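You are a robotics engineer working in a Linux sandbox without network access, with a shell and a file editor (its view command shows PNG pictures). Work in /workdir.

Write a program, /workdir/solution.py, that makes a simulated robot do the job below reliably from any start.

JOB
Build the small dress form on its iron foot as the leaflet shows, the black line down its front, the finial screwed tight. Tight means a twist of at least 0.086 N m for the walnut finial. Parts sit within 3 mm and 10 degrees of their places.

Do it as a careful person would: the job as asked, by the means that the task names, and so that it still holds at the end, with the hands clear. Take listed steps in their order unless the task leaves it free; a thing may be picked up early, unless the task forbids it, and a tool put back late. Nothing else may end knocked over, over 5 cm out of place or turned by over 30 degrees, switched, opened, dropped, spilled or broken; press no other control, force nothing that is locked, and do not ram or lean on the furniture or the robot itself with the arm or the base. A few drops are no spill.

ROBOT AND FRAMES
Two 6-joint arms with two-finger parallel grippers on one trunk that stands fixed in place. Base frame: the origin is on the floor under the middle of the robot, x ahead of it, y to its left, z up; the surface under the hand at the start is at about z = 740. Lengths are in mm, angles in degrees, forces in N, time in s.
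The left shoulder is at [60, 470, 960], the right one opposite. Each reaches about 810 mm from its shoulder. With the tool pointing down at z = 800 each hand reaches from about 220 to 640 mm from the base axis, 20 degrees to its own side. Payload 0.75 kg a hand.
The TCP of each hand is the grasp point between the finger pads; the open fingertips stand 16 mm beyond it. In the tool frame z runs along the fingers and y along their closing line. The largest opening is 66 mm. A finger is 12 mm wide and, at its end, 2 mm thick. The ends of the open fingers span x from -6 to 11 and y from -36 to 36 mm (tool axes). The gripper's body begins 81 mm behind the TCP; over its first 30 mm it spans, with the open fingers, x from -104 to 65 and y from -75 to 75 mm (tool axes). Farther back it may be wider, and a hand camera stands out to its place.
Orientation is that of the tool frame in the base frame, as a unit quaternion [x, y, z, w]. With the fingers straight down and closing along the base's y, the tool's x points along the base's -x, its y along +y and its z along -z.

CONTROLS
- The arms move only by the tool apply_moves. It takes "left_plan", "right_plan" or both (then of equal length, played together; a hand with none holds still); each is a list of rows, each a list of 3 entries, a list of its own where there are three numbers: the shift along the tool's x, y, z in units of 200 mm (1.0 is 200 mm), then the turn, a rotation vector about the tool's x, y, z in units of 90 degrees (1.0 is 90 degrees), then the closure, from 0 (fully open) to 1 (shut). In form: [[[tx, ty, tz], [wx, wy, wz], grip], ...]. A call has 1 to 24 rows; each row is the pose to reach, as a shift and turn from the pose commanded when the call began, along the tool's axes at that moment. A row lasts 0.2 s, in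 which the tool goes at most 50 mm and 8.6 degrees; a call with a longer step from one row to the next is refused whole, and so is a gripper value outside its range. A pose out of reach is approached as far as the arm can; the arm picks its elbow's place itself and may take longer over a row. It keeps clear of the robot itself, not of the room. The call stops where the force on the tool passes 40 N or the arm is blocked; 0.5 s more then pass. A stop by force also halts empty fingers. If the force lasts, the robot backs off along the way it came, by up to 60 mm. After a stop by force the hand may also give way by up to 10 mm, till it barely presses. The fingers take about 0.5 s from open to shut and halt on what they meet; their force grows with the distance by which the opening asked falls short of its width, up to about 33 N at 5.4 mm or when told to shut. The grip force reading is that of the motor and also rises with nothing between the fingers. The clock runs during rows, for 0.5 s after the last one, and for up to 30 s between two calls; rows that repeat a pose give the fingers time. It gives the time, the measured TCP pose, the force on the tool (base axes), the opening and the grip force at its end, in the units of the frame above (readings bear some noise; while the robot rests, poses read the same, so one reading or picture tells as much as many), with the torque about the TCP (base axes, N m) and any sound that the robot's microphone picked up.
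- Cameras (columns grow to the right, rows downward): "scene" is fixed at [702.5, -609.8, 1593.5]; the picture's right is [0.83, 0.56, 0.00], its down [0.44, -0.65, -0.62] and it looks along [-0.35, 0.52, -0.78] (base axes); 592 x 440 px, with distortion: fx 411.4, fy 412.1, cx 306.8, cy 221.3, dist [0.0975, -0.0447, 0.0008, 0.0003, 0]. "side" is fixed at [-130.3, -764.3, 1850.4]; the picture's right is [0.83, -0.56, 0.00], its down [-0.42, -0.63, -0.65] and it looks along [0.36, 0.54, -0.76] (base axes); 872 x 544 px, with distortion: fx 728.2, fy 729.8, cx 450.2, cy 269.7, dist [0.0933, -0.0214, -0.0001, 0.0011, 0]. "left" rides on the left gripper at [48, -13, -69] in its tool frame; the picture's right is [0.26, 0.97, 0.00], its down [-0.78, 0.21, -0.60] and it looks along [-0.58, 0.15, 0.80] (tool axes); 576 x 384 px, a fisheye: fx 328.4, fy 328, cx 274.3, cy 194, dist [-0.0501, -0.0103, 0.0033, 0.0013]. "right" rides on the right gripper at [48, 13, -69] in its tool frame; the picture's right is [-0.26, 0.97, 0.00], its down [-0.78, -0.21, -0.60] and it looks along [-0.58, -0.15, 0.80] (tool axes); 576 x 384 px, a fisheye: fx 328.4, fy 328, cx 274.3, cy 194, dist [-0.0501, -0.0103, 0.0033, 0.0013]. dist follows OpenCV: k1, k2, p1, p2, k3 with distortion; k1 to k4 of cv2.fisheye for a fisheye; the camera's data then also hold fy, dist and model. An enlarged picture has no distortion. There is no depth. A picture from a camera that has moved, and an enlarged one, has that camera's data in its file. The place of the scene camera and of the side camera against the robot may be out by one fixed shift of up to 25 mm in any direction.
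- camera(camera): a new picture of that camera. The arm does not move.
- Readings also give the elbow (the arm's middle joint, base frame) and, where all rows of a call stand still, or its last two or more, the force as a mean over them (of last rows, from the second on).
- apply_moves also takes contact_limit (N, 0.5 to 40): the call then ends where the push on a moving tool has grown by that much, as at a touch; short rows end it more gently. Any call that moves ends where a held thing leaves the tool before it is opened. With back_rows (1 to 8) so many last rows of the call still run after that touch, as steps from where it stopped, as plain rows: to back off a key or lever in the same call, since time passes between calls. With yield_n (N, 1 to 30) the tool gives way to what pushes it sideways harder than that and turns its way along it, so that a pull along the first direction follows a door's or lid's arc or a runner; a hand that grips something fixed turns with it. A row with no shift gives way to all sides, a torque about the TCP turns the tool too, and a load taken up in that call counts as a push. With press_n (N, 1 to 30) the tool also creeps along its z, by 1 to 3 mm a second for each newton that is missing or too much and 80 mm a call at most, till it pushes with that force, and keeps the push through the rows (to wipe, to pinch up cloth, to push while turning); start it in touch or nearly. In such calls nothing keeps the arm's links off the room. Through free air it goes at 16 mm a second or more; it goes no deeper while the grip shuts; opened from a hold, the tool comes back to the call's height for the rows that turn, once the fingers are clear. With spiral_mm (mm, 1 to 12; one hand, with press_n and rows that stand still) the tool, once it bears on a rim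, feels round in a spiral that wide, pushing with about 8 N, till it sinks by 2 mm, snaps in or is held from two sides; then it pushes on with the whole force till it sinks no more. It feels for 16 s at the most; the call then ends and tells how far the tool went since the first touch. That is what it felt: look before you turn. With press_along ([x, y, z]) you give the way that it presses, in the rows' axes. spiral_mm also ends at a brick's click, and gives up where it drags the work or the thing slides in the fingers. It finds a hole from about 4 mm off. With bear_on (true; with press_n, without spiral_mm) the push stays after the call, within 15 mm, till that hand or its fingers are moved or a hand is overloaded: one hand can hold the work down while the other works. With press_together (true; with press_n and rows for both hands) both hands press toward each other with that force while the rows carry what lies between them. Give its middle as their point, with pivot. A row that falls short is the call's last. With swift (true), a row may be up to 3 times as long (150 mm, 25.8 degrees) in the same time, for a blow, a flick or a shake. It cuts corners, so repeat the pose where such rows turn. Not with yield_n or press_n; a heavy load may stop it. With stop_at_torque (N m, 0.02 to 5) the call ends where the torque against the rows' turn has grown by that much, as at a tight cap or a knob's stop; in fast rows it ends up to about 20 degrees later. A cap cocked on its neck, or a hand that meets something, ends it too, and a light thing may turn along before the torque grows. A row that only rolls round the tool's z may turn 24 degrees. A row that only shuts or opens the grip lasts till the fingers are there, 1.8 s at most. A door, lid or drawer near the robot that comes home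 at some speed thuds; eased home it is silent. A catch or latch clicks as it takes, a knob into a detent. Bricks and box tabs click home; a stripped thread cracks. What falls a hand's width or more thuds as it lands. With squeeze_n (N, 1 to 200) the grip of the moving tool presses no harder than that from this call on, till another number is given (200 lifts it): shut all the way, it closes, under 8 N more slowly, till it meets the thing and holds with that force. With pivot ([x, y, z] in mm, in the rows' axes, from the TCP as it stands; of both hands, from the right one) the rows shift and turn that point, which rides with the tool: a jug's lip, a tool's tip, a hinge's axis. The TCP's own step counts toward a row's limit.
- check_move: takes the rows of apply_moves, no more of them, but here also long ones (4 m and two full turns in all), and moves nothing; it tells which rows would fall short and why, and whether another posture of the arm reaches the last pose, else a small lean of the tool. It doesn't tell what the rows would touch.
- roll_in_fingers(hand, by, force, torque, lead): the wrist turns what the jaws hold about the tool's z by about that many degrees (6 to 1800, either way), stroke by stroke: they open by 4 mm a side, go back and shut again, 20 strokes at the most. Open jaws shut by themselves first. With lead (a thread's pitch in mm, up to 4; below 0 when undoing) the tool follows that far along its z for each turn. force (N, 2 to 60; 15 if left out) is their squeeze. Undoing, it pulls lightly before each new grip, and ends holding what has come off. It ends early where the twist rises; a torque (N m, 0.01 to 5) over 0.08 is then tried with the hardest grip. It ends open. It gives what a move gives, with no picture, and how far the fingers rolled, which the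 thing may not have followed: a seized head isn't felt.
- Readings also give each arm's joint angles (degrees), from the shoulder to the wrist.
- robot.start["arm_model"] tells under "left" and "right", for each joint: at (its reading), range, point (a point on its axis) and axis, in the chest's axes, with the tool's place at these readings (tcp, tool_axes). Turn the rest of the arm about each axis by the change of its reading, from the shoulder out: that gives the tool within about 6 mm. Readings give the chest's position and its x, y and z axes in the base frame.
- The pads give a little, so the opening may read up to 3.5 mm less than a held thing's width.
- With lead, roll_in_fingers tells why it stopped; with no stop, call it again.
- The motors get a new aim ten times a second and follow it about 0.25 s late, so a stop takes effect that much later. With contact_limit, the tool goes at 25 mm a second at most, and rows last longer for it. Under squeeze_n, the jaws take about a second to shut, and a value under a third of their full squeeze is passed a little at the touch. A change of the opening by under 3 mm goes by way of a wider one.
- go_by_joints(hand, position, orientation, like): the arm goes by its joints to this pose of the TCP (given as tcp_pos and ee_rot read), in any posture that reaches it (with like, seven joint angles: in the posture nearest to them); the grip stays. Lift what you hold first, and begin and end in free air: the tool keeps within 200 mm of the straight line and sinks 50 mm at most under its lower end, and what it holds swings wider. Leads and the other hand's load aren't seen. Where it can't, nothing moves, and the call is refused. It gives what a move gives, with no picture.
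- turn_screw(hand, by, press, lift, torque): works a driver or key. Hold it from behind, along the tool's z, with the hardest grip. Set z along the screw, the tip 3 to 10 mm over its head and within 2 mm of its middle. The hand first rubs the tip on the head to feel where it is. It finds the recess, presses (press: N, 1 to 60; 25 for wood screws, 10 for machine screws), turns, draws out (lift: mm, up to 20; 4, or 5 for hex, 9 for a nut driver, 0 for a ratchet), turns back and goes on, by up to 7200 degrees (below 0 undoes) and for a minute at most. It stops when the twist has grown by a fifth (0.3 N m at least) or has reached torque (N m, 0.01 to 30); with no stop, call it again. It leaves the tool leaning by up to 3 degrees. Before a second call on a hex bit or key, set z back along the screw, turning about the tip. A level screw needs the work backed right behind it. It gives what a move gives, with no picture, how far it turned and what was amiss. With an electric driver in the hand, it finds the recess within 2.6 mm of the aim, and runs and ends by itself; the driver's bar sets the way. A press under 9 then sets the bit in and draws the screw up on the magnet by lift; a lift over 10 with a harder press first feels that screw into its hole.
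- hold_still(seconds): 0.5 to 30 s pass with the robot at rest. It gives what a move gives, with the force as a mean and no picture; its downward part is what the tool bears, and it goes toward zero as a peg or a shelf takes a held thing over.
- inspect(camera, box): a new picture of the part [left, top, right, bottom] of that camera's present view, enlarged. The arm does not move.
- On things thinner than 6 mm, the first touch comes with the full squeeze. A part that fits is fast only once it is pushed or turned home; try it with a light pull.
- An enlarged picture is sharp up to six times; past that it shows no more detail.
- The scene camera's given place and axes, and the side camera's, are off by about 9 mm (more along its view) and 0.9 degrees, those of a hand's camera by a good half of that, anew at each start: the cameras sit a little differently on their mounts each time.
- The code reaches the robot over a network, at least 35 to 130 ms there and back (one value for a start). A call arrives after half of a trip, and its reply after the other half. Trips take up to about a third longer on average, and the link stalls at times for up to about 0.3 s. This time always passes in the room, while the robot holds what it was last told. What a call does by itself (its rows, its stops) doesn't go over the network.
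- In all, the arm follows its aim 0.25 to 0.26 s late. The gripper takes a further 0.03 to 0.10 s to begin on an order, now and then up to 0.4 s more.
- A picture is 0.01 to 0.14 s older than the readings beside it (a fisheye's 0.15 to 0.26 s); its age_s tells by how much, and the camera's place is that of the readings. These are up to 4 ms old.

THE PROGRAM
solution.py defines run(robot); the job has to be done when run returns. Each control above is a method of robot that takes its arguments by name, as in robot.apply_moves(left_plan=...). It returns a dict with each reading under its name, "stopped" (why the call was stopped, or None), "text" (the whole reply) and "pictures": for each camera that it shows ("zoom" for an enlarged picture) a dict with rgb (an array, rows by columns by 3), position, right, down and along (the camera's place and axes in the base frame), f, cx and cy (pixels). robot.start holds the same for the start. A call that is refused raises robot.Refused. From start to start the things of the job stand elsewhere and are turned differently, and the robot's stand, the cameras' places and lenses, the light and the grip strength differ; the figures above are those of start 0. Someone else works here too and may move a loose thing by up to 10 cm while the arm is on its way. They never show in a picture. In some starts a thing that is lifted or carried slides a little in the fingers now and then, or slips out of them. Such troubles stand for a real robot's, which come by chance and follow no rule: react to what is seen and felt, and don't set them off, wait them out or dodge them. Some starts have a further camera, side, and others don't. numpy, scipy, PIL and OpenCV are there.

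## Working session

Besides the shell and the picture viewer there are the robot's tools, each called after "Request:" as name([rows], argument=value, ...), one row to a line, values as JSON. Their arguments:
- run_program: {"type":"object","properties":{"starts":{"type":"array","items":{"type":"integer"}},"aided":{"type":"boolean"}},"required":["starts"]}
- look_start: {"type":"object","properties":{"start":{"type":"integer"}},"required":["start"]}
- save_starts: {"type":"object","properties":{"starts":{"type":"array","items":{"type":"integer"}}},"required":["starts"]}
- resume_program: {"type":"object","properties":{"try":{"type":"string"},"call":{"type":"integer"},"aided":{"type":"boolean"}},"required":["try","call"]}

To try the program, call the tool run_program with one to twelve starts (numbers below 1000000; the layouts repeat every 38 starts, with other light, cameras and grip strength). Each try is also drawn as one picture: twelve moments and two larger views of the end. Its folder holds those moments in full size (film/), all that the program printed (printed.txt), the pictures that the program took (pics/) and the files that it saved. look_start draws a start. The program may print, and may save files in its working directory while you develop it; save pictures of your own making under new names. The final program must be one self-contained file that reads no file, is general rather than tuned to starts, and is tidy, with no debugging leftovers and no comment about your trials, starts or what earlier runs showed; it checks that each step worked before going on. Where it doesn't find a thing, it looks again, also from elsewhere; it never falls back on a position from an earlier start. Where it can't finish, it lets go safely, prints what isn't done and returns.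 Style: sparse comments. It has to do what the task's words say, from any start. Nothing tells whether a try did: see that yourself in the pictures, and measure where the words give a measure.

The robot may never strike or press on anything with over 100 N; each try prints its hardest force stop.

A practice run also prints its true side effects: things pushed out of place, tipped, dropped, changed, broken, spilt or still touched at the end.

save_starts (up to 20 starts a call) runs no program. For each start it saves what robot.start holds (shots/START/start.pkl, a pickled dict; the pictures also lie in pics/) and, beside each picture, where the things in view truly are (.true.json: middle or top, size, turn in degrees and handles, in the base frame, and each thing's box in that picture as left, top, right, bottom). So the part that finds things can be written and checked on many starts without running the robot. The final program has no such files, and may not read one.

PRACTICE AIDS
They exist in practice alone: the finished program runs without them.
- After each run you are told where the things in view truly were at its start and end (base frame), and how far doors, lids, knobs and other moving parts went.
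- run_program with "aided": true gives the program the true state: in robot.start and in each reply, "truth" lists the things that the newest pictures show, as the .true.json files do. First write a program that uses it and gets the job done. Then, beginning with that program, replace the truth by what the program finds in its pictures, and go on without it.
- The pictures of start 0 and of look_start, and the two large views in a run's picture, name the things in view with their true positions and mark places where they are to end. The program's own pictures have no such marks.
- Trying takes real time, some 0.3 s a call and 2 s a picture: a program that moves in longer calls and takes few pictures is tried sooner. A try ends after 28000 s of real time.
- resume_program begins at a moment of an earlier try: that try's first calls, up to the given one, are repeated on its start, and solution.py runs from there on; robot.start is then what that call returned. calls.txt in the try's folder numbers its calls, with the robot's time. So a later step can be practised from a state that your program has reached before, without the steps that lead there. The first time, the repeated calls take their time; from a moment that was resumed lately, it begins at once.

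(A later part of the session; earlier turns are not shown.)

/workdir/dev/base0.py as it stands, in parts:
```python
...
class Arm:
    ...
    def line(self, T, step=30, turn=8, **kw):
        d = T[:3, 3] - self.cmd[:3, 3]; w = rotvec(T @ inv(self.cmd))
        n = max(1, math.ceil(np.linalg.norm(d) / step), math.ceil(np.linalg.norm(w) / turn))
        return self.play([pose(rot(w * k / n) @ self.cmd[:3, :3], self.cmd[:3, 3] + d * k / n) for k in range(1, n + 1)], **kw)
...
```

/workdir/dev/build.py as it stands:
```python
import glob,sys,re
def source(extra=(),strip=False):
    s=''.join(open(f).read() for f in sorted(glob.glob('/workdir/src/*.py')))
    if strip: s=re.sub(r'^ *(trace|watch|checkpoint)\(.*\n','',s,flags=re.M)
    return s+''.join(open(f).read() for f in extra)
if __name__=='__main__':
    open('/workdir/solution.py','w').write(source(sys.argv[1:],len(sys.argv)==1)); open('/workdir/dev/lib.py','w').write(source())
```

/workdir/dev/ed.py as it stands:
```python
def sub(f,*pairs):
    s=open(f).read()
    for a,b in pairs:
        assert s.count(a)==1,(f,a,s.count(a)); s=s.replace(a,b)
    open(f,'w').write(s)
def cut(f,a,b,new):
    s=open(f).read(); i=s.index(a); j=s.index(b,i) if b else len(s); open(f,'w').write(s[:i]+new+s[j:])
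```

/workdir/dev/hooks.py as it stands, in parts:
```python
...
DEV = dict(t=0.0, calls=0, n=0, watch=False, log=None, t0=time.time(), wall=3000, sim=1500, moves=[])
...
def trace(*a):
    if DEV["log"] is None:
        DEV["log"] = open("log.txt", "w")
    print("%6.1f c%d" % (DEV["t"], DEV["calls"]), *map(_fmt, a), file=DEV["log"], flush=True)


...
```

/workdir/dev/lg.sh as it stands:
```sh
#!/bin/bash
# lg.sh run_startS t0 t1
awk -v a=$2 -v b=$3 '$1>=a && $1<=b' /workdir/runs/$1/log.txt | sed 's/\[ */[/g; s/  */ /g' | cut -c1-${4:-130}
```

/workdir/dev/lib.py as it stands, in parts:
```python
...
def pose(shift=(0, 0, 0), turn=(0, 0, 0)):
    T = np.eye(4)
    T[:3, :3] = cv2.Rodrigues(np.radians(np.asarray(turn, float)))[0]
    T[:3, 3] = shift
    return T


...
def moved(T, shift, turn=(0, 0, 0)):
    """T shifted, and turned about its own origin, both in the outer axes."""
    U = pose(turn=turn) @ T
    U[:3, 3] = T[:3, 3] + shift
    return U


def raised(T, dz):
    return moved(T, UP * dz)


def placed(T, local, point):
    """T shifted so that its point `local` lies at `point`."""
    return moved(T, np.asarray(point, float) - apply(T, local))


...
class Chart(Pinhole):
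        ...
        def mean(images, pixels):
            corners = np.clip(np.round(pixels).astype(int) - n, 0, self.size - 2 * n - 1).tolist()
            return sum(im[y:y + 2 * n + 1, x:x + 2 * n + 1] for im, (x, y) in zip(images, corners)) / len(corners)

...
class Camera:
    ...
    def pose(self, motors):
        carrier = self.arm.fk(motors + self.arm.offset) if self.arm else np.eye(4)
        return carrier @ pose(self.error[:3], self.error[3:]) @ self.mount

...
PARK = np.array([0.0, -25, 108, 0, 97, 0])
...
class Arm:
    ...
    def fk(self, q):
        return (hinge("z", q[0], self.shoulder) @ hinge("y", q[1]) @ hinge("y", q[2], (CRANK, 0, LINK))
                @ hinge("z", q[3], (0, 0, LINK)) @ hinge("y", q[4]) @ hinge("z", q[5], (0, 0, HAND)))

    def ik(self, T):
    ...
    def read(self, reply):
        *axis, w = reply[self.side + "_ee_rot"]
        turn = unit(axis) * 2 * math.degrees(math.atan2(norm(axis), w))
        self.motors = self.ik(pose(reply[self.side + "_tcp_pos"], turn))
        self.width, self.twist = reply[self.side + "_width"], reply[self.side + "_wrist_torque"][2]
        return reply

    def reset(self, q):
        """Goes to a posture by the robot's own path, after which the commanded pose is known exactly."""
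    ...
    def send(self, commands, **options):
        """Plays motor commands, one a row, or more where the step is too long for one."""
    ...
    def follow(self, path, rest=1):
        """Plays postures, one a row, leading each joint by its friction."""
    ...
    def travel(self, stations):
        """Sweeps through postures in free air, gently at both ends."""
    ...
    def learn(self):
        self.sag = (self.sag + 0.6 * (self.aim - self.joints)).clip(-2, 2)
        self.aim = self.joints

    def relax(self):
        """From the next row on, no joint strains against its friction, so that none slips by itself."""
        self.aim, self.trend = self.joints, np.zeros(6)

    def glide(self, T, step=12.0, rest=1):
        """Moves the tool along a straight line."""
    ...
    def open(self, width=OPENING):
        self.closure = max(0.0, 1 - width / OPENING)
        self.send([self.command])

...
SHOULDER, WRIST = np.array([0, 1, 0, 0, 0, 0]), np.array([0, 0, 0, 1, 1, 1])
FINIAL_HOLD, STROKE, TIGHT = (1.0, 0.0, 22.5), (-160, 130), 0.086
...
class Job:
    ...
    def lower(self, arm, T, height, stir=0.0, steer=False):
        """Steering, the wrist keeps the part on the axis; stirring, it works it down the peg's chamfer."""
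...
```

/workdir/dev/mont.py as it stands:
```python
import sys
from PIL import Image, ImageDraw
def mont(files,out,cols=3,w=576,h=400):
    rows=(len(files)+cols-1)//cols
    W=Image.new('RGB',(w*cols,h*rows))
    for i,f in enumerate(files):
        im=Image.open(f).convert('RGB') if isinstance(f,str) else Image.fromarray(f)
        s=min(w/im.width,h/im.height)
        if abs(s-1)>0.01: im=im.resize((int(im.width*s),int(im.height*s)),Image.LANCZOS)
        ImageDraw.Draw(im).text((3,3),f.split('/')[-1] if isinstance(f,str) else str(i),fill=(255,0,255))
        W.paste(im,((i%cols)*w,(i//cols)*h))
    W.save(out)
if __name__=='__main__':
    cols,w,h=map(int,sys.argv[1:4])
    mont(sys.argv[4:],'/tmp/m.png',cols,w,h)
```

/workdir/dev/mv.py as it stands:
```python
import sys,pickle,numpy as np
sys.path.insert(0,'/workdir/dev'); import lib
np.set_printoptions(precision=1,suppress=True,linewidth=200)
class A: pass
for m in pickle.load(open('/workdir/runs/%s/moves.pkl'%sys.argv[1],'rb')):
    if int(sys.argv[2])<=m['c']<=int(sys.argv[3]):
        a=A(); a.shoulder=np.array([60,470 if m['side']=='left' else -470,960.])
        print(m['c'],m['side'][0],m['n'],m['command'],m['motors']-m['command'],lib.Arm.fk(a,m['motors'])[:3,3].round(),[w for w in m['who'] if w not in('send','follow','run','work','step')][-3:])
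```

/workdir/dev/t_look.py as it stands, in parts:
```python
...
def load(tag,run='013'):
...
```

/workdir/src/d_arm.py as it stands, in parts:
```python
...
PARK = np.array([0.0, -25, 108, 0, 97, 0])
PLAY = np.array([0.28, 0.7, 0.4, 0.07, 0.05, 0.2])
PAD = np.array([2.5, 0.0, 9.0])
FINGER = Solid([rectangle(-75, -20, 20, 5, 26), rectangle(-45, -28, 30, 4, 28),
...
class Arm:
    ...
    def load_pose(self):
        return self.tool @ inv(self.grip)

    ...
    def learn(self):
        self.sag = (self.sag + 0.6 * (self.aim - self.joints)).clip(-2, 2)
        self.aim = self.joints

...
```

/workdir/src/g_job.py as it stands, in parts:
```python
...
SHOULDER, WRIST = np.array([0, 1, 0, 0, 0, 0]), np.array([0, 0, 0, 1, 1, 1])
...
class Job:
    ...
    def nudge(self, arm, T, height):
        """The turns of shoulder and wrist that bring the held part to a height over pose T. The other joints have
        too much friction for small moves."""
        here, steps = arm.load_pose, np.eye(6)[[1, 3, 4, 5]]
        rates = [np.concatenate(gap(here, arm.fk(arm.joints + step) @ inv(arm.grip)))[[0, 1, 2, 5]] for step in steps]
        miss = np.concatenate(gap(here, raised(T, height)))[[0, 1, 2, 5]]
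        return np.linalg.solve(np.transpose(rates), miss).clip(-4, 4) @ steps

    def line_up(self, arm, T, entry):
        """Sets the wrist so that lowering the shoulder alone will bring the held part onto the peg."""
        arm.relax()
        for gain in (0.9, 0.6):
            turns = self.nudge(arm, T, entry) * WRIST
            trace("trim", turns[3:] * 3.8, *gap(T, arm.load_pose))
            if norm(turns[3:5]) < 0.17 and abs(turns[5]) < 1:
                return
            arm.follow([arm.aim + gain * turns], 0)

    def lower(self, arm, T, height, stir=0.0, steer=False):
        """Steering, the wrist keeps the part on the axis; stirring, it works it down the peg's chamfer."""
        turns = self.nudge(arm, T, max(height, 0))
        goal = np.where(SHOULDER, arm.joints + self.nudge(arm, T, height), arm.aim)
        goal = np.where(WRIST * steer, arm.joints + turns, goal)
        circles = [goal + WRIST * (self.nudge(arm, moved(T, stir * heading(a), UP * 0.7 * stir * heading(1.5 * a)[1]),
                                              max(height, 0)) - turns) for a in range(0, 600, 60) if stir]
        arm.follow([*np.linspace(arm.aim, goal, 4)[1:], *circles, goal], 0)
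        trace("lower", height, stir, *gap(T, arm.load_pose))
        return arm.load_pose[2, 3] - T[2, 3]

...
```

```bash
cd /workdir && cat > /tmp/r.py <<'E'
import pickle,numpy as np,sys,glob
np.set_printoptions(precision=1,suppress=True,linewidth=200)
for f in glob.glob('/workdir/runs/%s_start*/rec.pkl'%sys.argv[1]):
    rec=pickle.load(open(f,'rb')); print(f)
    for m in sorted({r[0] for r in rec}):
        E=np.array([r[1] for r in rec if r[0]==m]); H=np.array([r[2:4] for r in rec if r[0]==m])
        print(m,'rms q3',np.sqrt((E[...,0]**2).mean(0)),'q4',np.sqrt((E[...,1]**2).mean(0)),'drift mean',(E[:,-1]-E[:,-2]).mean(0),'std',(E[:,-1]-E[:,-2]).std(0),'h',H.mean(0),H.std(0))
E
python3 /tmp/r.py 015
```

```text
/workdir/runs/015_start12/rec.pkl
0 rms q3 [0.4 0.3 0.4] q4 [1.  0.6 0.9] drift mean [0.  0.3] std [0.2 1. ] h [14.6  6. ] [1.1 1.1]
1 rms q3 [0.5 0.3 0.2 0.4 0.4 0.5] q4 [1.3 0.9 0.7 0.6 0.6 0.9] drift mean [-0.1  0. ] std [0.3 0.7] h [14.9  5.4] [1.3 1.1]
2 rms q3 [0.6 0.6 0.4 0.6 0.7 0.8] q4 [1.1 1.1 0.9 0.9 1.  0.9] drift mean [-0.6 -0.6] std [0.4 0.9] h [14.4  6. ] [1.4 1. ]
3 rms q3 [0.5 0.3 0.5 0.5 0.4 0.4] q4 [0.9 0.6 0.6 0.6 0.6 1.1] drift mean [-0.   0.6] std [0.4 0.7] h [14.1  6.4] [0.8 1.3]
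/workdir/runs/015_start1/rec.pkl
0 rms q3 [0.4 0.3 0.4] q4 [1.1 0.5 1. ] drift mean [0.1 0.3] std [0.6 0.8] h [14.1  6.2] [1.4 1.4]
1 rms q3 [0.5 0.5 0.3 0.3 0.4 0.4] q4 [1.1 0.7 0.8 1.1 0.6 1. ] drift mean [-0.3  0.6] std [0.3 0.6] h [14.1  6.6] [1.1 1.4]
2 rms q3 [0.3 0.9 0.6 0.3 0.7 0.9] q4 [1.1 0.8 0.8 0.7 0.4 0.5] drift mean [-0.7 -0.2] std [0.5 0.7] h [14.3  6.4] [1.4 1.2]
3 rms q3 [0.7 0.5 0.5 0.4 0.4 0.4] q4 [1.  0.8 0.6 0.3 0.3 0.9] drift mean [0.1 0.5] std [0.5 0.7] h [14.1  5.9] [0.7 1.4]
```

```bash
cd /workdir && cat > /tmp/r2.py <<'E'
import pickle,numpy as np,sys,glob,cv2
np.set_printoptions(precision=2,suppress=True,linewidth=200)
im=np.full((800,1600,3),255,np.uint8)
for r,f in enumerate(sorted(glob.glob('/workdir/runs/%s_start*/moves.pkl'%sys.argv[1]))):
    M=pickle.load(open(f,'rb')); X=np.array([[p['command']-p['motors'],m['motors']-p['motors'],m['command']-m['motors'],p['motors']-o['motors']] for o,p,m in zip(M,M[1:],M[2:]) if 'lower' in m['who']])
    print('strain',X[:,0].mean(0),X[:,0].std(0),'\n dm',X[:,1].mean(0),X[:,1].std(0),'\n after',X[:,2].mean(0),X[:,2].std(0)); print(np.corrcoef(X[:,1,[1,2,4]].T))
    for c,j in enumerate((0,2,3,4)):
        ox,oy=200+400*c,200+400*r; cv2.line(im,(ox-190,oy),(ox+190,oy),(0,0,0)); cv2.line(im,(ox,oy-190),(ox,oy+190),(0,0,0))
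        for t in(-1,-.5,.5,1): cv2.circle(im,(int(ox+t*150),oy),2,(0,0,0),-1); cv2.circle(im,(ox,int(oy+t/2*300)),2,(0,0,0),-1)
        for x in X: cv2.circle(im,(int(ox+x[0,j]*150),int(oy-x[1,j]*300)),3,(255,0,0),-1)
cv2.imwrite('/tmp/m.png',im)
E
python3 /tmp/r2.py 015
```

```text
strain [-0.   -1.02 -0.34  0.   -0.06  0.05] [0.09 0.22 0.2  0.15 0.18 0.15] 
 dm [ 0.01  1.12 -0.    0.03 -0.06  0.01] [0.03 0.26 0.1  0.15 0.23 0.09] 
 after [-0.01 -0.41 -0.35 -0.03  0.01  0.05] [0.08 0.12 0.15 0.09 0.16 0.14]
[[ 1.   -0.23  0.44]
 [-0.23  1.   -0.54]
 [ 0.44 -0.54  1.  ]]
strain [-0.05 -0.95 -0.47  0.06  0.04  0.  ] [0.1  0.14 0.16 0.12 0.19 0.15] 
 dm [ 0.    1.19  0.03  0.04 -0.04 -0.02] [0.04 0.27 0.08 0.11 0.24 0.07] 
 after [-0.07 -0.39 -0.52  0.03  0.08  0.01] [0.08 0.13 0.14 0.09 0.19 0.12]
[[ 1.   -0.17  0.09]
 [-0.17  1.   -0.11]
 [ 0.09 -0.11  1.  ]]
```

View /tmp/m.png

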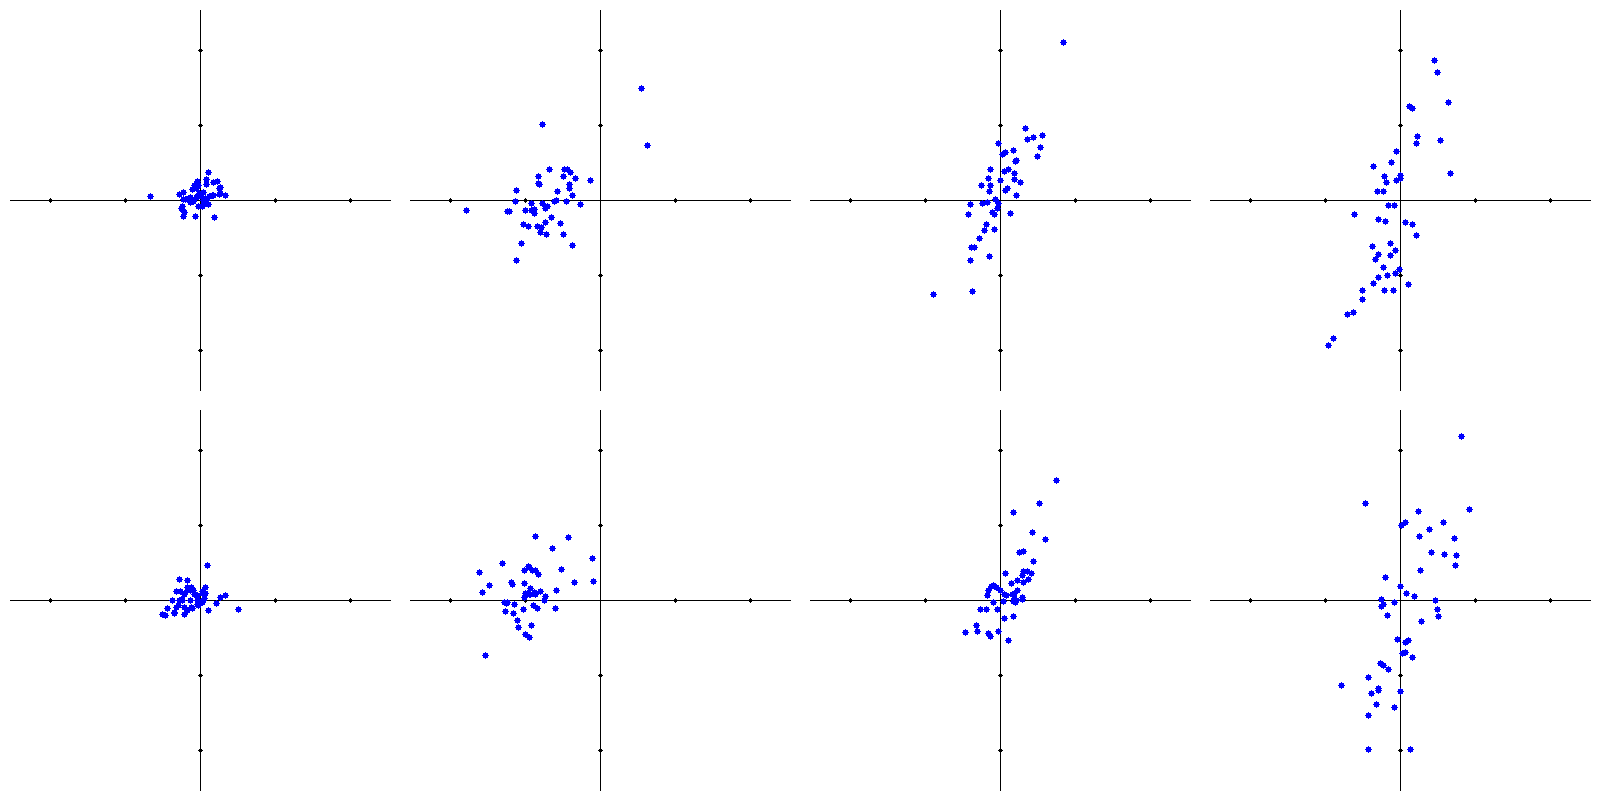

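```bash
cd /workdir && cat > dev/x4.py <<'E'


def _main(robot):
    job = Job(robot)
    arm = job.arms[1]
    arm.reset(PARK)
    arm.grip = placed(pose(turn=(0, 180, 0)), FINIAL_HOLD, (0, 0, 0))
    rng = np.random.default_rng(1)
    base = pose((350, -190, 1024), (0, 0, 44))
    arm.travel([arm.ik(raised(base, 34) @ arm.grip)])

    def e():
        d = (arm.fk(arm.motors) - arm.fk(arm.command))[:3, 3] @ base[:3, :3]
        return "%.1f/%.1f/%.1f(%.0f)" % (*d, 100 * (arm.command - arm.motors)[4])

    def series(tag, k):
        o = [e()]
        for i in range(5):
            if k % 3 == 0:
                arm.send([arm.command])
            elif k % 3 == 1:
                arm.read(robot.hold_still(seconds=0.5))
            else:
                r = robot.inspect(camera="right", box=[0, 0, 30, 30])
                if "right_tcp_pos" in r:
                    arm.read(r)
            o.append(e())
        trace(tag, k % 3, *o)
    for k in range(6):
        T = moved(base, np.r_[rng.uniform(-15, 15, 2), 0])
        arm.glide(raised(T, 34) @ arm.grip); arm.learn()
        arm.glide(raised(T, 22) @ arm.grip, 7); arm.learn()
        arm.glide(raised(T, 14) @ arm.grip, 4, 0)
        series("glide", k)
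        arm.relax(); arm.follow([arm.aim], 0)
        series("relax", k)
        job.lower(arm, T, 7)
        series("lowered", k)
        o = []
        for i in range(8):
            arm.follow([arm.aim + SHOULDER * 0.12], 0)
            o.append("%.1f/%.1f/%.1f" % tuple((arm.load_pose - T)[:3, 3] @ base[:3, :3]))
        trace("creep", *o)


DEV["main"] = _main
E
python3 dev/build.py dev/hooks.py dev/x4.py
```

```text
(no output)
```

Request:
run_program(starts=[12])

```text
start 12: the program ran to its end; ended at 139 s after 170 calls; force stops 0; side effects: none; picture: runs/016_start12/film.png
truly, at the start (base frame, mm): black iron foot middle [555.0, -67.0, 763.0], turned 47.0 degrees; walnut column middle [488.0, 311.0, 781.0], turned 36.0 degrees; walnut hem plate middle [532.0, 229.0, 760.0], turned -176.0 degrees; linen hem section middle [339.0, -88.0, 765.0], turned 176.0 degrees; linen hip section middle [455.0, 89.0, 765.0], turned -111.0 degrees; linen belly section middle [523.0, -429.0, 765.0], turned 168.0 degrees; linen waist section middle [323.0, 286.0, 765.0], turned 145.0 degrees; linen rib section middle [598.0, -209.0, 765.0], turned 169.0 degrees; linen bust section middle [356.0, 181.0, 765.0], turned 170.0 degrees; linen shoulder section middle [454.0, -277.0, 765.0], turned -139.0 degrees; linen neck middle [426.0, -113.0, 769.0], turned 18.0 degrees; silver neck ring middle [370.0, -286.0, 754.0], turned 56.0 degrees; walnut finial middle [434.0, -28.0, 761.0], turned 152.0 degrees; dress form work board middle [456.0, -58.0, 744.0], turned -90.0 degrees
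truly, at the end (base frame, mm): black iron foot middle [555.0, -67.0, 763.0], turned 47.0 degrees; walnut column middle [488.0, 311.0, 781.0], turned 36.0 degrees; walnut hem plate middle [532.0, 229.0, 760.0], turned -176.0 degrees; linen hem section middle [339.0, -88.0, 765.0], turned 176.0 degrees; linen hip section middle [455.0, 89.0, 765.0], turned -111.0 degrees; linen belly section middle [523.0, -429.0, 765.0], turned 168.0 degrees; linen waist section middle [323.0, 286.0, 765.0], turned 145.0 degrees; linen rib section middle [598.0, -209.0, 765.0], turned 169.0 degrees; linen bust section middle [356.0, 181.0, 765.0], turned 170.0 degrees; linen shoulder section middle [454.0, -277.0, 765.0], turned -139.0 degrees; linen neck middle [426.0, -113.0, 769.0], turned 18.0 degrees; silver neck ring middle [370.0, -286.0, 754.0], turned 56.0 degrees; walnut finial middle [434.0, -28.0, 761.0], turned 152.0 degrees; dress form work board middle [456.0, -58.0, 744.0], turned -90.0 degrees
```

```bash
cd /workdir && ls -d runs/01[4-9]*; grep -v " lower " runs/016_start12/log.txt | cut -c1-190
```

```text
runs/015_start1
runs/015_start12
runs/016_start12
  11.3 c10 glide 0 3.3/-1.5/-11.9(-33) 2.9/-1.4/-12.0(-28) 2.8/-1.4/-12.0(-28) 2.8/-1.4/-12.0(-28) 2.7/-1.4/-12.0(-27) 2.5/-1.2/-11.9(-28)
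  16.2 c16 relax 0 1.3/0.5/-9.6(20) 1.2/0.5/-9.6(21) 1.2/0.5/-9.6(21) 1.2/0.5/-9.6(8) 1.1/0.4/-9.6(8) 1.1/0.4/-9.6(8)
  21.6 c22 lowered 0 -0.4/-0.1/-5.1(15) -0.5/-0.1/-5.2(18) -0.5/-0.1/-5.3(20) -0.5/-0.1/-5.3(0) -0.5/-0.1/-5.4(2) -0.6/-0.0/-5.5(5)
  28.0 c30 creep 0.2/-0.3/6.1 0.2/-0.3/5.1 0.8/-0.3/4.2 1.1/-0.3/4.0 2.0/-0.3/3.4 1.4/0.9/2.2 1.5/-0.0/0.7 1.5/-0.0/0.5
  37.4 c38 glide 1 -1.0/-2.3/-2.1(1) -0.8/-2.2/-2.6(-4) -0.8/-2.2/-2.8(-0) -0.9/-2.1/-3.0(-15) -0.8/-1.9/-3.4(-7) -0.9/-1.8/-3.6(-3)
  43.6 c44 relax 1 -1.8/-0.7/-8.4(-15) -1.9/-0.7/-8.3(-29) -1.8/-0.7/-8.1(-34) -1.7/-0.6/-8.0(-23) -1.5/-0.6/-7.9(-26) -1.5/-0.5/-7.9(-27)
  50.5 c50 lowered 1 -0.6/-0.5/-3.8(26) -0.7/-0.4/-4.0(31) -0.8/-0.5/-4.2(16) -0.7/-0.4/-4.4(19) -0.8/-0.4/-4.5(22) -0.8/-0.4/-4.7(26)
  56.9 c58 creep 1.8/-0.4/5.3 2.4/-0.3/4.9 0.6/-0.4/1.1 1.2/-0.5/-0.2 2.1/0.0/-0.3 2.9/-0.3/-0.2 2.9/-0.3/-0.4 1.3/-0.5/-4.7
  60.9 c66 glide 2 0.4/2.2/-3.0(17) 0.4/2.2/-3.0(17) 0.4/2.2/-3.0(17) 0.4/2.2/-3.0(17) 0.4/2.2/-3.0(17) 0.4/2.2/-3.0(17)
  62.1 c72 relax 2 -1.7/0.1/-8.9(-3) -1.7/0.1/-8.9(-3) -1.7/0.1/-8.9(-3) -1.7/0.1/-8.9(-3) -1.7/0.1/-8.9(-3) -1.7/0.1/-8.9(-3)
  64.0 c78 lowered 2 -1.4/0.3/-6.4(24) -1.4/0.3/-6.4(24) -1.4/0.3/-6.4(24) -1.4/0.3/-6.4(24) -1.4/0.3/-6.4(24) -1.4/0.3/-6.4(24)
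  70.9 c86 creep 3.7/-1.1/2.9 3.5/-1.1/0.9 3.6/-1.1/0.2 3.8/-1.1/0.2 3.6/-1.1/-0.3 3.3/-1.2/-0.5 4.1/-1.1/-1.0 4.5/-1.0/-2.9
  78.7 c94 glide 0 2.1/-0.3/-11.6(-22) 2.0/-0.4/-11.8(-18) 1.9/-0.3/-11.8(-17) 1.9/-0.4/-11.8(-17) 1.8/-0.3/-11.8(-16) 1.7/-0.4/-11.8(-16)
  83.4 c100 relax 0 -0.3/0.5/-10.5(11) -0.3/0.5/-10.5(11) -0.3/0.5/-10.4(23) -0.3/0.4/-10.4(22) -0.3/0.4/-10.4(22) -0.3/0.4/-10.3(20)
  88.8 c106 lowered 0 -1.7/0.3/-6.2(15) -1.6/0.2/-6.2(14) -1.6/0.2/-6.2(14) -1.6/0.2/-6.2(14) -1.6/0.2/-6.2(14) -1.5/0.1/-6.2(13)
  95.2 c114 creep 2.1/-0.7/5.7 1.8/-0.7/3.5 2.1/-0.7/3.5 3.2/-0.8/3.5 2.7/-0.8/2.2 2.6/-0.7/1.5 3.2/-0.8/0.1 3.2/-0.8/0.0
 104.6 c122 glide 1 0.5/2.3/-4.8(-24) 0.3/2.4/-5.4(-11) 0.3/2.3/-5.6(-2) 0.2/2.3/-5.8(2) 0.1/2.2/-5.9(-8) 0.1/1.9/-6.4(1)
 110.9 c128 relax 1 -0.6/1.1/-8.7(21) -0.6/1.1/-8.7(21) -0.6/1.1/-8.7(21) -0.6/1.1/-8.7(21) -0.7/1.0/-8.7(21) -0.6/1.0/-8.7(20)
 117.8 c134 lowered 1 -1.0/1.3/-4.9(26) -1.0/1.3/-5.0(28) -1.0/1.3/-5.2(32) -1.0/1.3/-5.3(34) -1.0/1.3/-5.4(36) -0.9/1.1/-5.7(41)
 124.2 c142 creep 2.4/-0.2/4.9 2.2/-0.9/3.6 2.2/-0.8/2.3 2.2/-0.8/2.2 2.6/-0.9/2.1 2.6/0.4/0.3 2.6/0.4/0.2 1.9/-0.4/-2.4
 128.5 c150 glide 2 1.6/-0.5/-11.1(-0) 1.6/-0.5/-11.1(-0) 1.6/-0.5/-11.1(-0) 1.6/-0.5/-11.1(-0) 1.6/-0.5/-11.1(-0) 1.6/-0.5/-11.1(-0)
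 129.8 c156 relax 2 -1.3/-0.4/-10.2(3) -1.3/-0.4/-10.2(3) -1.3/-0.4/-10.2(3) -1.3/-0.4/-10.2(3) -1.3/-0.4/-10.2(3) -1.3/-0.4/-10.2(3)
 131.8 c162 lowered 2 -1.7/-0.0/-6.6(29) -1.7/-0.0/-6.6(29) -1.7/-0.0/-6.6(29) -1.7/-0.0/-6.6(29) -1.7/-0.0/-6.6(29) -1.7/-0.0/-6.6(29)
 138.7 c170 creep 1.0/2.6/3.2 1.2/2.6/3.2 1.8/2.4/2.4 2.6/2.3/2.3 1.7/2.4/1.3 2.4/2.4/1.3 2.2/2.4/0.1 2.4/2.6/-0.5
 138.7 c170 END cpu 1 wall 157
```

```bash
cd /workdir && ls runs/013_start12/film runs/013_start12/state | tail -22 | tr '\n' ' '; ls runs/013_start16/state | tail -4; python3 dev/mont.py 4 400 400 runs/013_start12/v/13[123]_*.jpg runs/013_start16/v/07[1-5]_*.jpg
```

```text
0400_step.pkl 0419_step.pkl 0421_step.pkl 0440_step.pkl 0442_step.pkl 0461_step.pkl 0463_step.pkl 0481_step.pkl 0483_step.pkl 0501_step.pkl 0503_step.pkl 0522_step.pkl 0524_step.pkl 0543_step.pkl 0545_step.pkl 0563_step.pkl 0565_step.pkl 0585_step.pkl 0611_step.pkl 0625_step.pkl 0648_step.pkl 0663_step.pkl 0625_step.pkl
0663_step.pkl
0701_step.pkl
0739_step.pkl
```

View /tmp/m.png

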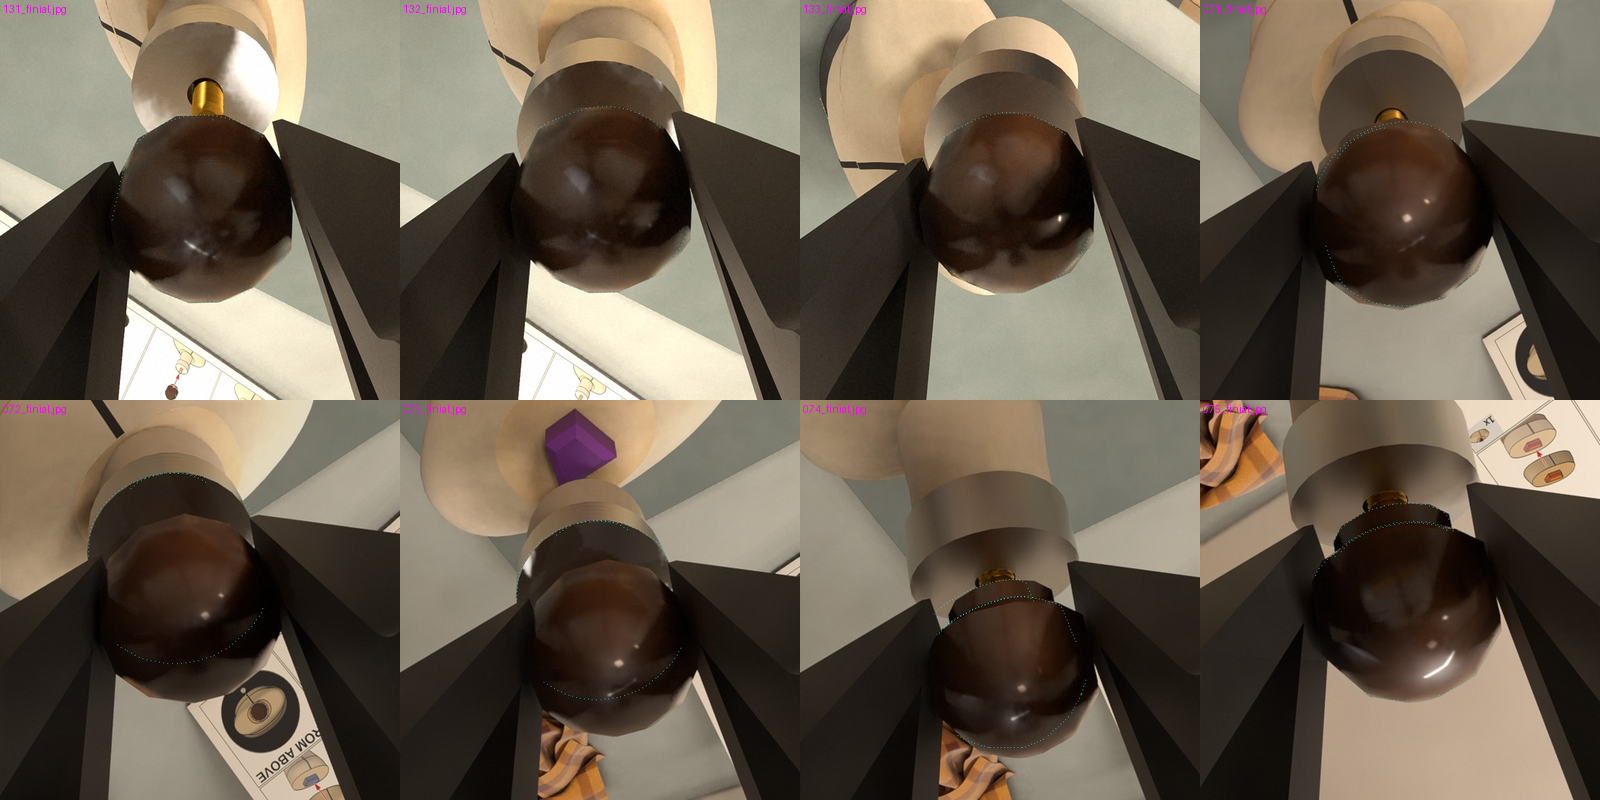

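```bash
cd /workdir && cat > /tmp/e.py <<'E'
import sys; sys.path.insert(0,'/workdir/dev')
from ed import *
sub('src/d_arm.py',('PLAY = np.array([0.28, 0.7, 0.4, 0.07, 0.05, 0.2])\n','PLAY, LEARNING = np.array([0.28, 0.7, 0.4, 0.03, 0.02, 0.2]), np.array([0.4, 0.6, 0.5, 0.05, 0.05, 0.1])\n'),
('self.sag + 0.6 * (','self.sag + LEARNING * ('))
cut('src/g_job.py','        for gain in (0.9, 0.6):','    def lower','''        arm.follow([arm.aim + self.nudge(arm, T, entry) * WRIST], 0)

''')
E
python3 /tmp/e.py; cat > dev/x4.py <<'E'


def _main(robot):
    job = Job(robot)
    arm = job.arms[1]
    arm.reset(PARK)
    arm.grip = placed(pose(turn=(0, 180, 0)), FINIAL_HOLD, (0, 0, 0))
    rng = np.random.default_rng(1)
    base = pose((350, -190, 1024), (0, 0, 44))
    arm.travel([arm.ik(raised(base, 34) @ arm.grip)])
    rec = []

    def err(T):
        return job.nudge(arm, T, 10)[3:5] * 3.88

    for k in range(80):
        mode = k % 4
        T = moved(base, np.r_[rng.uniform(-15, 15, 2), 0])
        arm.glide(raised(T, 34) @ arm.grip, 20, 0); arm.learn()
        arm.glide(raised(T, 22) @ arm.grip, 7); arm.learn()
        arm.glide(raised(T, 14) @ arm.grip, 4, 0)
        E = [err(T)]
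        job.line_up(arm, T, 10); E.append(err(T))
        h0 = arm.load_pose[2, 3] - T[2, 3]
        goal = np.where(SHOULDER, arm.joints + job.nudge(arm, T, 7), arm.aim)
        goal = np.where(WRIST, arm.joints + job.nudge(arm, T, 10), goal)
        arm.follow(np.linspace(arm.aim, goal, [2, 4, 9, 16][mode])[1:], 0)
        E.append(err(T))
        rec.append((mode, np.array(E), h0, arm.load_pose[2, 3] - T[2, 3]))
    pickle.dump(rec, open("rec.pkl", "wb"))


DEV["main"] = _main
E
python3 dev/build.py dev/hooks.py dev/x4.py
```

```text
(no output)
```

Request:
run_program(starts=[12])

```text
start 12: the program ran to its end; ended at 495 s after 402 calls; force stops 0; side effects: none; picture: runs/017_start12/film.png
truly, at the start (base frame, mm): black iron foot middle [555.0, -67.0, 763.0], turned 47.0 degrees; walnut column middle [488.0, 311.0, 781.0], turned 36.0 degrees; walnut hem plate middle [532.0, 229.0, 760.0], turned -176.0 degrees; linen hem section middle [339.0, -88.0, 765.0], turned 176.0 degrees; linen hip section middle [455.0, 89.0, 765.0], turned -111.0 degrees; linen belly section middle [523.0, -429.0, 765.0], turned 168.0 degrees; linen waist section middle [323.0, 286.0, 765.0], turned 145.0 degrees; linen rib section middle [598.0, -209.0, 765.0], turned 169.0 degrees; linen bust section middle [356.0, 181.0, 765.0], turned 170.0 degrees; linen shoulder section middle [454.0, -277.0, 765.0], turned -139.0 degrees; linen neck middle [426.0, -113.0, 769.0], turned 18.0 degrees; silver neck ring middle [370.0, -286.0, 754.0], turned 56.0 degrees; walnut finial middle [434.0, -28.0, 761.0], turned 152.0 degrees; dress form work board middle [456.0, -58.0, 744.0], turned -90.0 degrees
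truly, at the end (base frame, mm): black iron foot middle [555.0, -67.0, 763.0], turned 47.0 degrees; walnut column middle [488.0, 311.0, 781.0], turned 36.0 degrees; walnut hem plate middle [532.0, 229.0, 760.0], turned -176.0 degrees; linen hem section middle [339.0, -88.0, 765.0], turned 176.0 degrees; linen hip section middle [455.0, 89.0, 765.0], turned -111.0 degrees; linen belly section middle [523.0, -429.0, 765.0], turned 168.0 degrees; linen waist section middle [323.0, 286.0, 765.0], turned 145.0 degrees; linen rib section middle [598.0, -209.0, 765.0], turned 169.0 degrees; linen bust section middle [356.0, 181.0, 765.0], turned 170.0 degrees; linen shoulder section middle [454.0, -277.0, 765.0], turned -139.0 degrees; linen neck middle [426.0, -113.0, 769.0], turned 18.0 degrees; silver neck ring middle [370.0, -286.0, 754.0], turned 56.0 degrees; walnut finial middle [434.0, -28.0, 761.0], turned 152.0 degrees; dress form work board middle [456.0, -58.0, 744.0], turned -90.0 degrees
```

```bash
cd /workdir && python3 /tmp/r.py 017; python3 - <<'E'
import pickle,numpy as np
np.set_printoptions(precision=1,suppress=True,linewidth=200)
rec=pickle.load(open('/workdir/runs/017_start12/rec.pkl','rb'))
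for m in range(4): print(np.sort([r[1][-1][1] for r in rec if r[0]==m]))
E
```

```text
/workdir/runs/017_start12/rec.pkl
0 rms q3 [0.4 0.3 0.3] q4 [1.2 0.9 0.7] drift mean [-0.   0.1] std [0.5 1. ] h [14.6  6.4] [1.4 1. ]
1 rms q3 [0.5 0.5 0.3] q4 [1.  0.8 0.8] drift mean [0.1 0.6] std [0.5 1. ] h [14.1  6.1] [1.1 1.6]
2 rms q3 [0.5 0.4 0.3] q4 [1.1 0.7 0.6] drift mean [0.1 0.4] std [0.4 0.8] h [13.9  6. ] [1.4 1.2]
3 rms q3 [0.7 0.3 0.4] q4 [1.  0.6 0.5] drift mean [-0.  -0.1] std [0.6 0.8] h [14.5  6.2] [1.  1.4]
[-0.6 -0.3 -0.2 -0.2  0.1  0.1  0.2  0.3  0.3  0.3  0.3  0.3  0.4  0.5  0.5  0.6  0.7  1.   1.3  1.9]
[-0.4 -0.2 -0.  -0.   0.1  0.2  0.3  0.4  0.4  0.4  0.6  0.6  0.7  0.7  0.9  1.   1.   1.1  1.3  2. ]
[-0.7 -0.4 -0.4 -0.3 -0.1 -0.1  0.1  0.2  0.2  0.3  0.4  0.5  0.6  0.7  0.7  0.8  0.8  0.8  1.2  1.2]
[-0.7 -0.4 -0.3 -0.2 -0.1  0.1  0.1  0.1  0.2  0.3  0.3  0.3  0.4  0.4  0.5  0.6  0.8  0.9  0.9  1. ]
```

```bash
cd /workdir && for r in runs/00[78]_* runs/013_*; do [ -f $r/log.txt ] && awk -v r=${r#runs/} '/== TAKE/{t=$5" "$6" "$7" "$9} /closed w/{c=$1} /STOPPED/&&!/torque/{print r,$1,"dt",$1-c,t,$5,$6,$7,$8,$9,$10; n=1} /not in the fingers/{print r,$1,"dt",$1-c,t,"EMPTY"; n=1} /hunted/&&n{n=0; sub(/.*hunted/,""); print "      ",$0}' $r/log.txt | sed 's/array//g; s/\[ */[/g; s/  */ /g' | head -12; done
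```

```text
008_start0 514.6 dt 5 shoulder right grip(z12 l0 stopped in row 16 (right hand):
 [('shoulder', False)]
008_start2 594.6 dt 1.8 shoulder right grip(z12 l0 stopped in row 1 (right hand):
 [('shoulder', (([354.3, -382.1, 751.8]), 0))]
008_start2 611.3 dt 1.2 shoulder right grip(z12 l0 stopped in row 2 (right hand):
 [('shoulder', (([356.1, -383.4, 751.8]), 0))]
008_start2 629.2 dt 1.2 shoulder right grip(z12 l0 stopped in row 2 (right hand):
 [('shoulder', (([357.7, -383.6, 751.8]), 0))]
008_start2 647.2 dt 1.3 shoulder right grip(z12 l0 stopped in row 2 (right hand):
 [('shoulder', (([358.5, -383.5, 751.8]), 0))]
008_start2 665.1 dt 1.2 shoulder right grip(z12 l0 stopped in row 2 (right hand):
008_start7 489.1 dt 1.3 shoulder left grip(z12 l22 stopped in row 2 (left hand):
 [('shoulder', (([354.1, -79.6, 749.4]), 0))]
008_start7 519.0 dt 1.3 shoulder left grip(z12 l22 stopped in row 2 (left hand):
 [('shoulder', (([355.5, -76.6, 749.4]), 0))]
008_start7 549.8 dt 2.4 shoulder left grip(z12 l22 stopped in row 4 (left hand):
 [('shoulder', (([357. , -29.1, 749.4]), 0))]
008_start7 587.2 dt 4.3 shoulder left grip(z12 l0 stopped in row 11 (left hand):
 [('shoulder', (([294. , -71.7, 749.4]), 0))]
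008_start8 508.6 dt 1.7 shoulder right grip(z12 l0 stopped in row 2 (right hand):
008_start8 509.4 dt 2.5 shoulder right grip(z12 l0 stopped in row 1 (right hand):
 [('shoulder', (([298.2, -306.6, 749.8]), 0))]
008_start8 531.8 dt 1.6 shoulder right grip(z12 l0 stopped in row 2 (right hand):
 [('shoulder', (([294.3, -310.5, 749.8]), 0))]
008_start8 551.0 dt 1.9 shoulder right grip(z12 l0 stopped in row 1 (right hand):
 [('shoulder', (([292.1, -309.5, 749.8]), 0))]
008_start8 569.1 dt 1.6 shoulder right grip(z12 l0 stopped in row 2 (right hand):
 [('shoulder', (([291.2, -314. , 749.8]), 0))]
008_start8 587.1 dt 1.6 shoulder right grip(z12 l0 stopped in row 2 (right hand):
 [('shoulder', (([288.4, -313.4, 749.8]), 0))]
008_start8 605.0 dt 1.7 shoulder right grip(z12 l0 stopped in row 2 (right hand):
008_start9 449.3 dt 1.2 shoulder left grip(z12 l12 stopped in row 2 (left hand):
 [('shoulder', (([337. , -73.2, 748.6]), 0))]
008_start9 482.0 dt 1.2 shoulder left grip(z12 l12 stopped in row 2 (left hand):
 [('shoulder', (([338.2, -75.5, 748.6]), 0))]
008_start9 526.9 dt 1.2 shoulder left grip(z12 l0 stopped in row 2 (left hand):
 [('shoulder', (([344. , -23.2, 748.6]), 0))]
008_start9 555.6 dt 1.5 shoulder left grip(z12 l0 stopped in row 2 (left hand):
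 [('shoulder', (([348.1, -15. , 748.6]), 0))]
008_start9 584.2 dt 1.3 shoulder left grip(z12 l0 stopped in row 2 (left hand):
 [('shoulder', (([347.1, -10.6, 748.6]), 0))]
013_start16 302.5 dt 2.2 hip right grip(z12 l0 stopped in row 3 (right hand):
 [('hip', (([462.8, -67.6, 748.9]), 0))]
013_start16 541.7 dt 2.2 neck right grip(z12 l0 stopped in row 3 (right hand):
 [('neck', (([312.4, -216.6, 748.9]), 0))]
013_start19 625.0 dt 4.4 ring right grip(z9 l0 stopped in row 14 (right hand):
 [('ring', (([547.4, -344.7, 764.4]), 70))]
013_start4 71.4 dt 3.6 plate left grip(z10 l0 stopped in row 8 (left hand):
 [('plate', (([360.1, 325.4, 751.8]), 0))]
013_start40 295.0 dt 2 belly right grip(z12 l0 stopped in row 2 (right hand):
 [('belly', (([436.4, -323.5, 751.3]), 0))]
013_start40 368.2 dt 3.2 waist right grip(z12 l0 stopped in row 8 (right hand):
 [('waist', (([266.8, 55. , 785.3]), 174))]
013_start5 379.4 dt 3.8 belly left grip(z12 l0 stopped in row 11 (left hand):
 [('belly', (([319.7, -8.5, 751.4]), 0))]
```

```bash
cd /workdir && dev/lg.sh 013_start19 612 632 200; grep site runs/013_start*/log.txt | sed 's/\[ */[/g; s/  */ /g' | cut -c6-; c=$(awk '/STOPPED/{print substr($2,2)}' runs/013_start19/log.txt | head -1); python3 dev/mv.py 013_start19 $((c-3)) $((c+1)); grep -n -A1 "row 16" runs/008_start0/log.txt | cut -c1-200
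```

```text
 615.3 c391 look 64 right ring q0.86 s1.00 [-0.3 -1.3 -2.9] [7.6 -2.6 0.5]
 620.6 c395 closed w 27.7 [-0.4 -1.4 -2.1] [0. 0.4 -0.2]
 625.0 c397 STOPPED apply_moves stopped in row 14 (right hand): the held thing left the tool; the commanded pose is now the measured one
 625.0 c397 SOUND heard: thud, thud
 625.0 c397 TROUBLE the right arm stopped: stopped in row 14 (right hand): the held thing left the tool; the commanded pose is now the measured one
013_start1/log.txt: 38.0 c24 site right [436. -206.2 751.8] [283.5 -118.1 751.8]
013_start10/log.txt: 42.2 c23 site left [495.4 324.7 748.7] [326.5 49.3 748.7]
013_start12/log.txt: 37.7 c23 site right [383.5 -152.5 750.2] [317.2 21.5 750.2]
013_start15/log.txt: 39.4 c23 site left [371. 145.8 749.2] [325.6 -28.7 749.2]
013_start16/log.txt: 39.1 c23 site right [455.7 -240.5 748.8] [324.5 -46.2 748.8]
013_start18/log.txt: 37.3 c23 site left [434.4 206.5 750.7] [312. -32.8 750.7]
013_start19/log.txt: 38.8 c23 site right [378.7 -157.8 750.8] [310.7 16.3 750.8]
013_start3/log.txt: 38.1 c24 site left [451. 246.4 749.1] [319.8 73.4 749.1]
013_start4/log.txt: 38.7 c23 site left [439.5 234.1 751.6] [326. -20.1 751.6]
013_start40/log.txt: 40.8 c25 site right [386.9 -154.7 751.2] [349.9 17.2 751.2]
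013_start5/log.txt: 38.9 c23 site left [416.4 185.2 751.7] [328.8 -30.3 751.7]
013_start9/log.txt: 38.5 c24 site left [414.8 191.6 748.4] [326.5 37.7 748.4]
394 r 2 [ 62.6  49.9  63.3   0.5  63.8 -11.6] [-0.   2.3 -0.1 -0.1  0.2  0.1] [311.  16. 768.] ['pick', 'close_on', 'glide']
395 r 1 [ 62.6  49.9  63.3   0.5  63.8 -11.6] [-0.   2.1  0.1  0.2  0.1  0. ] [310.  16. 769.] ['close_on', 'shut', 'open']
396 r 2 [ 62.4  45.3  65.6   0.9  66.4 -11.7] [ 0.2  2.1  0.2 -0.3 -0.4  0.2] [307.  10. 801.] ['mount', 'pick', 'glide']
253: 514.6 c401 STOPPED apply_moves stopped in row 16 (right hand): the held thing left the tool; the commanded pose is now the measured one
254- 514.6 c401 SOUND heard: thud
255: 514.6 c401 TROUBLE the right arm stopped: stopped in row 16 (right hand): the held thing left the tool; the commanded pose is now the measured one
256- 516.1 c402 SOUND heard: thud, thud, thud
```

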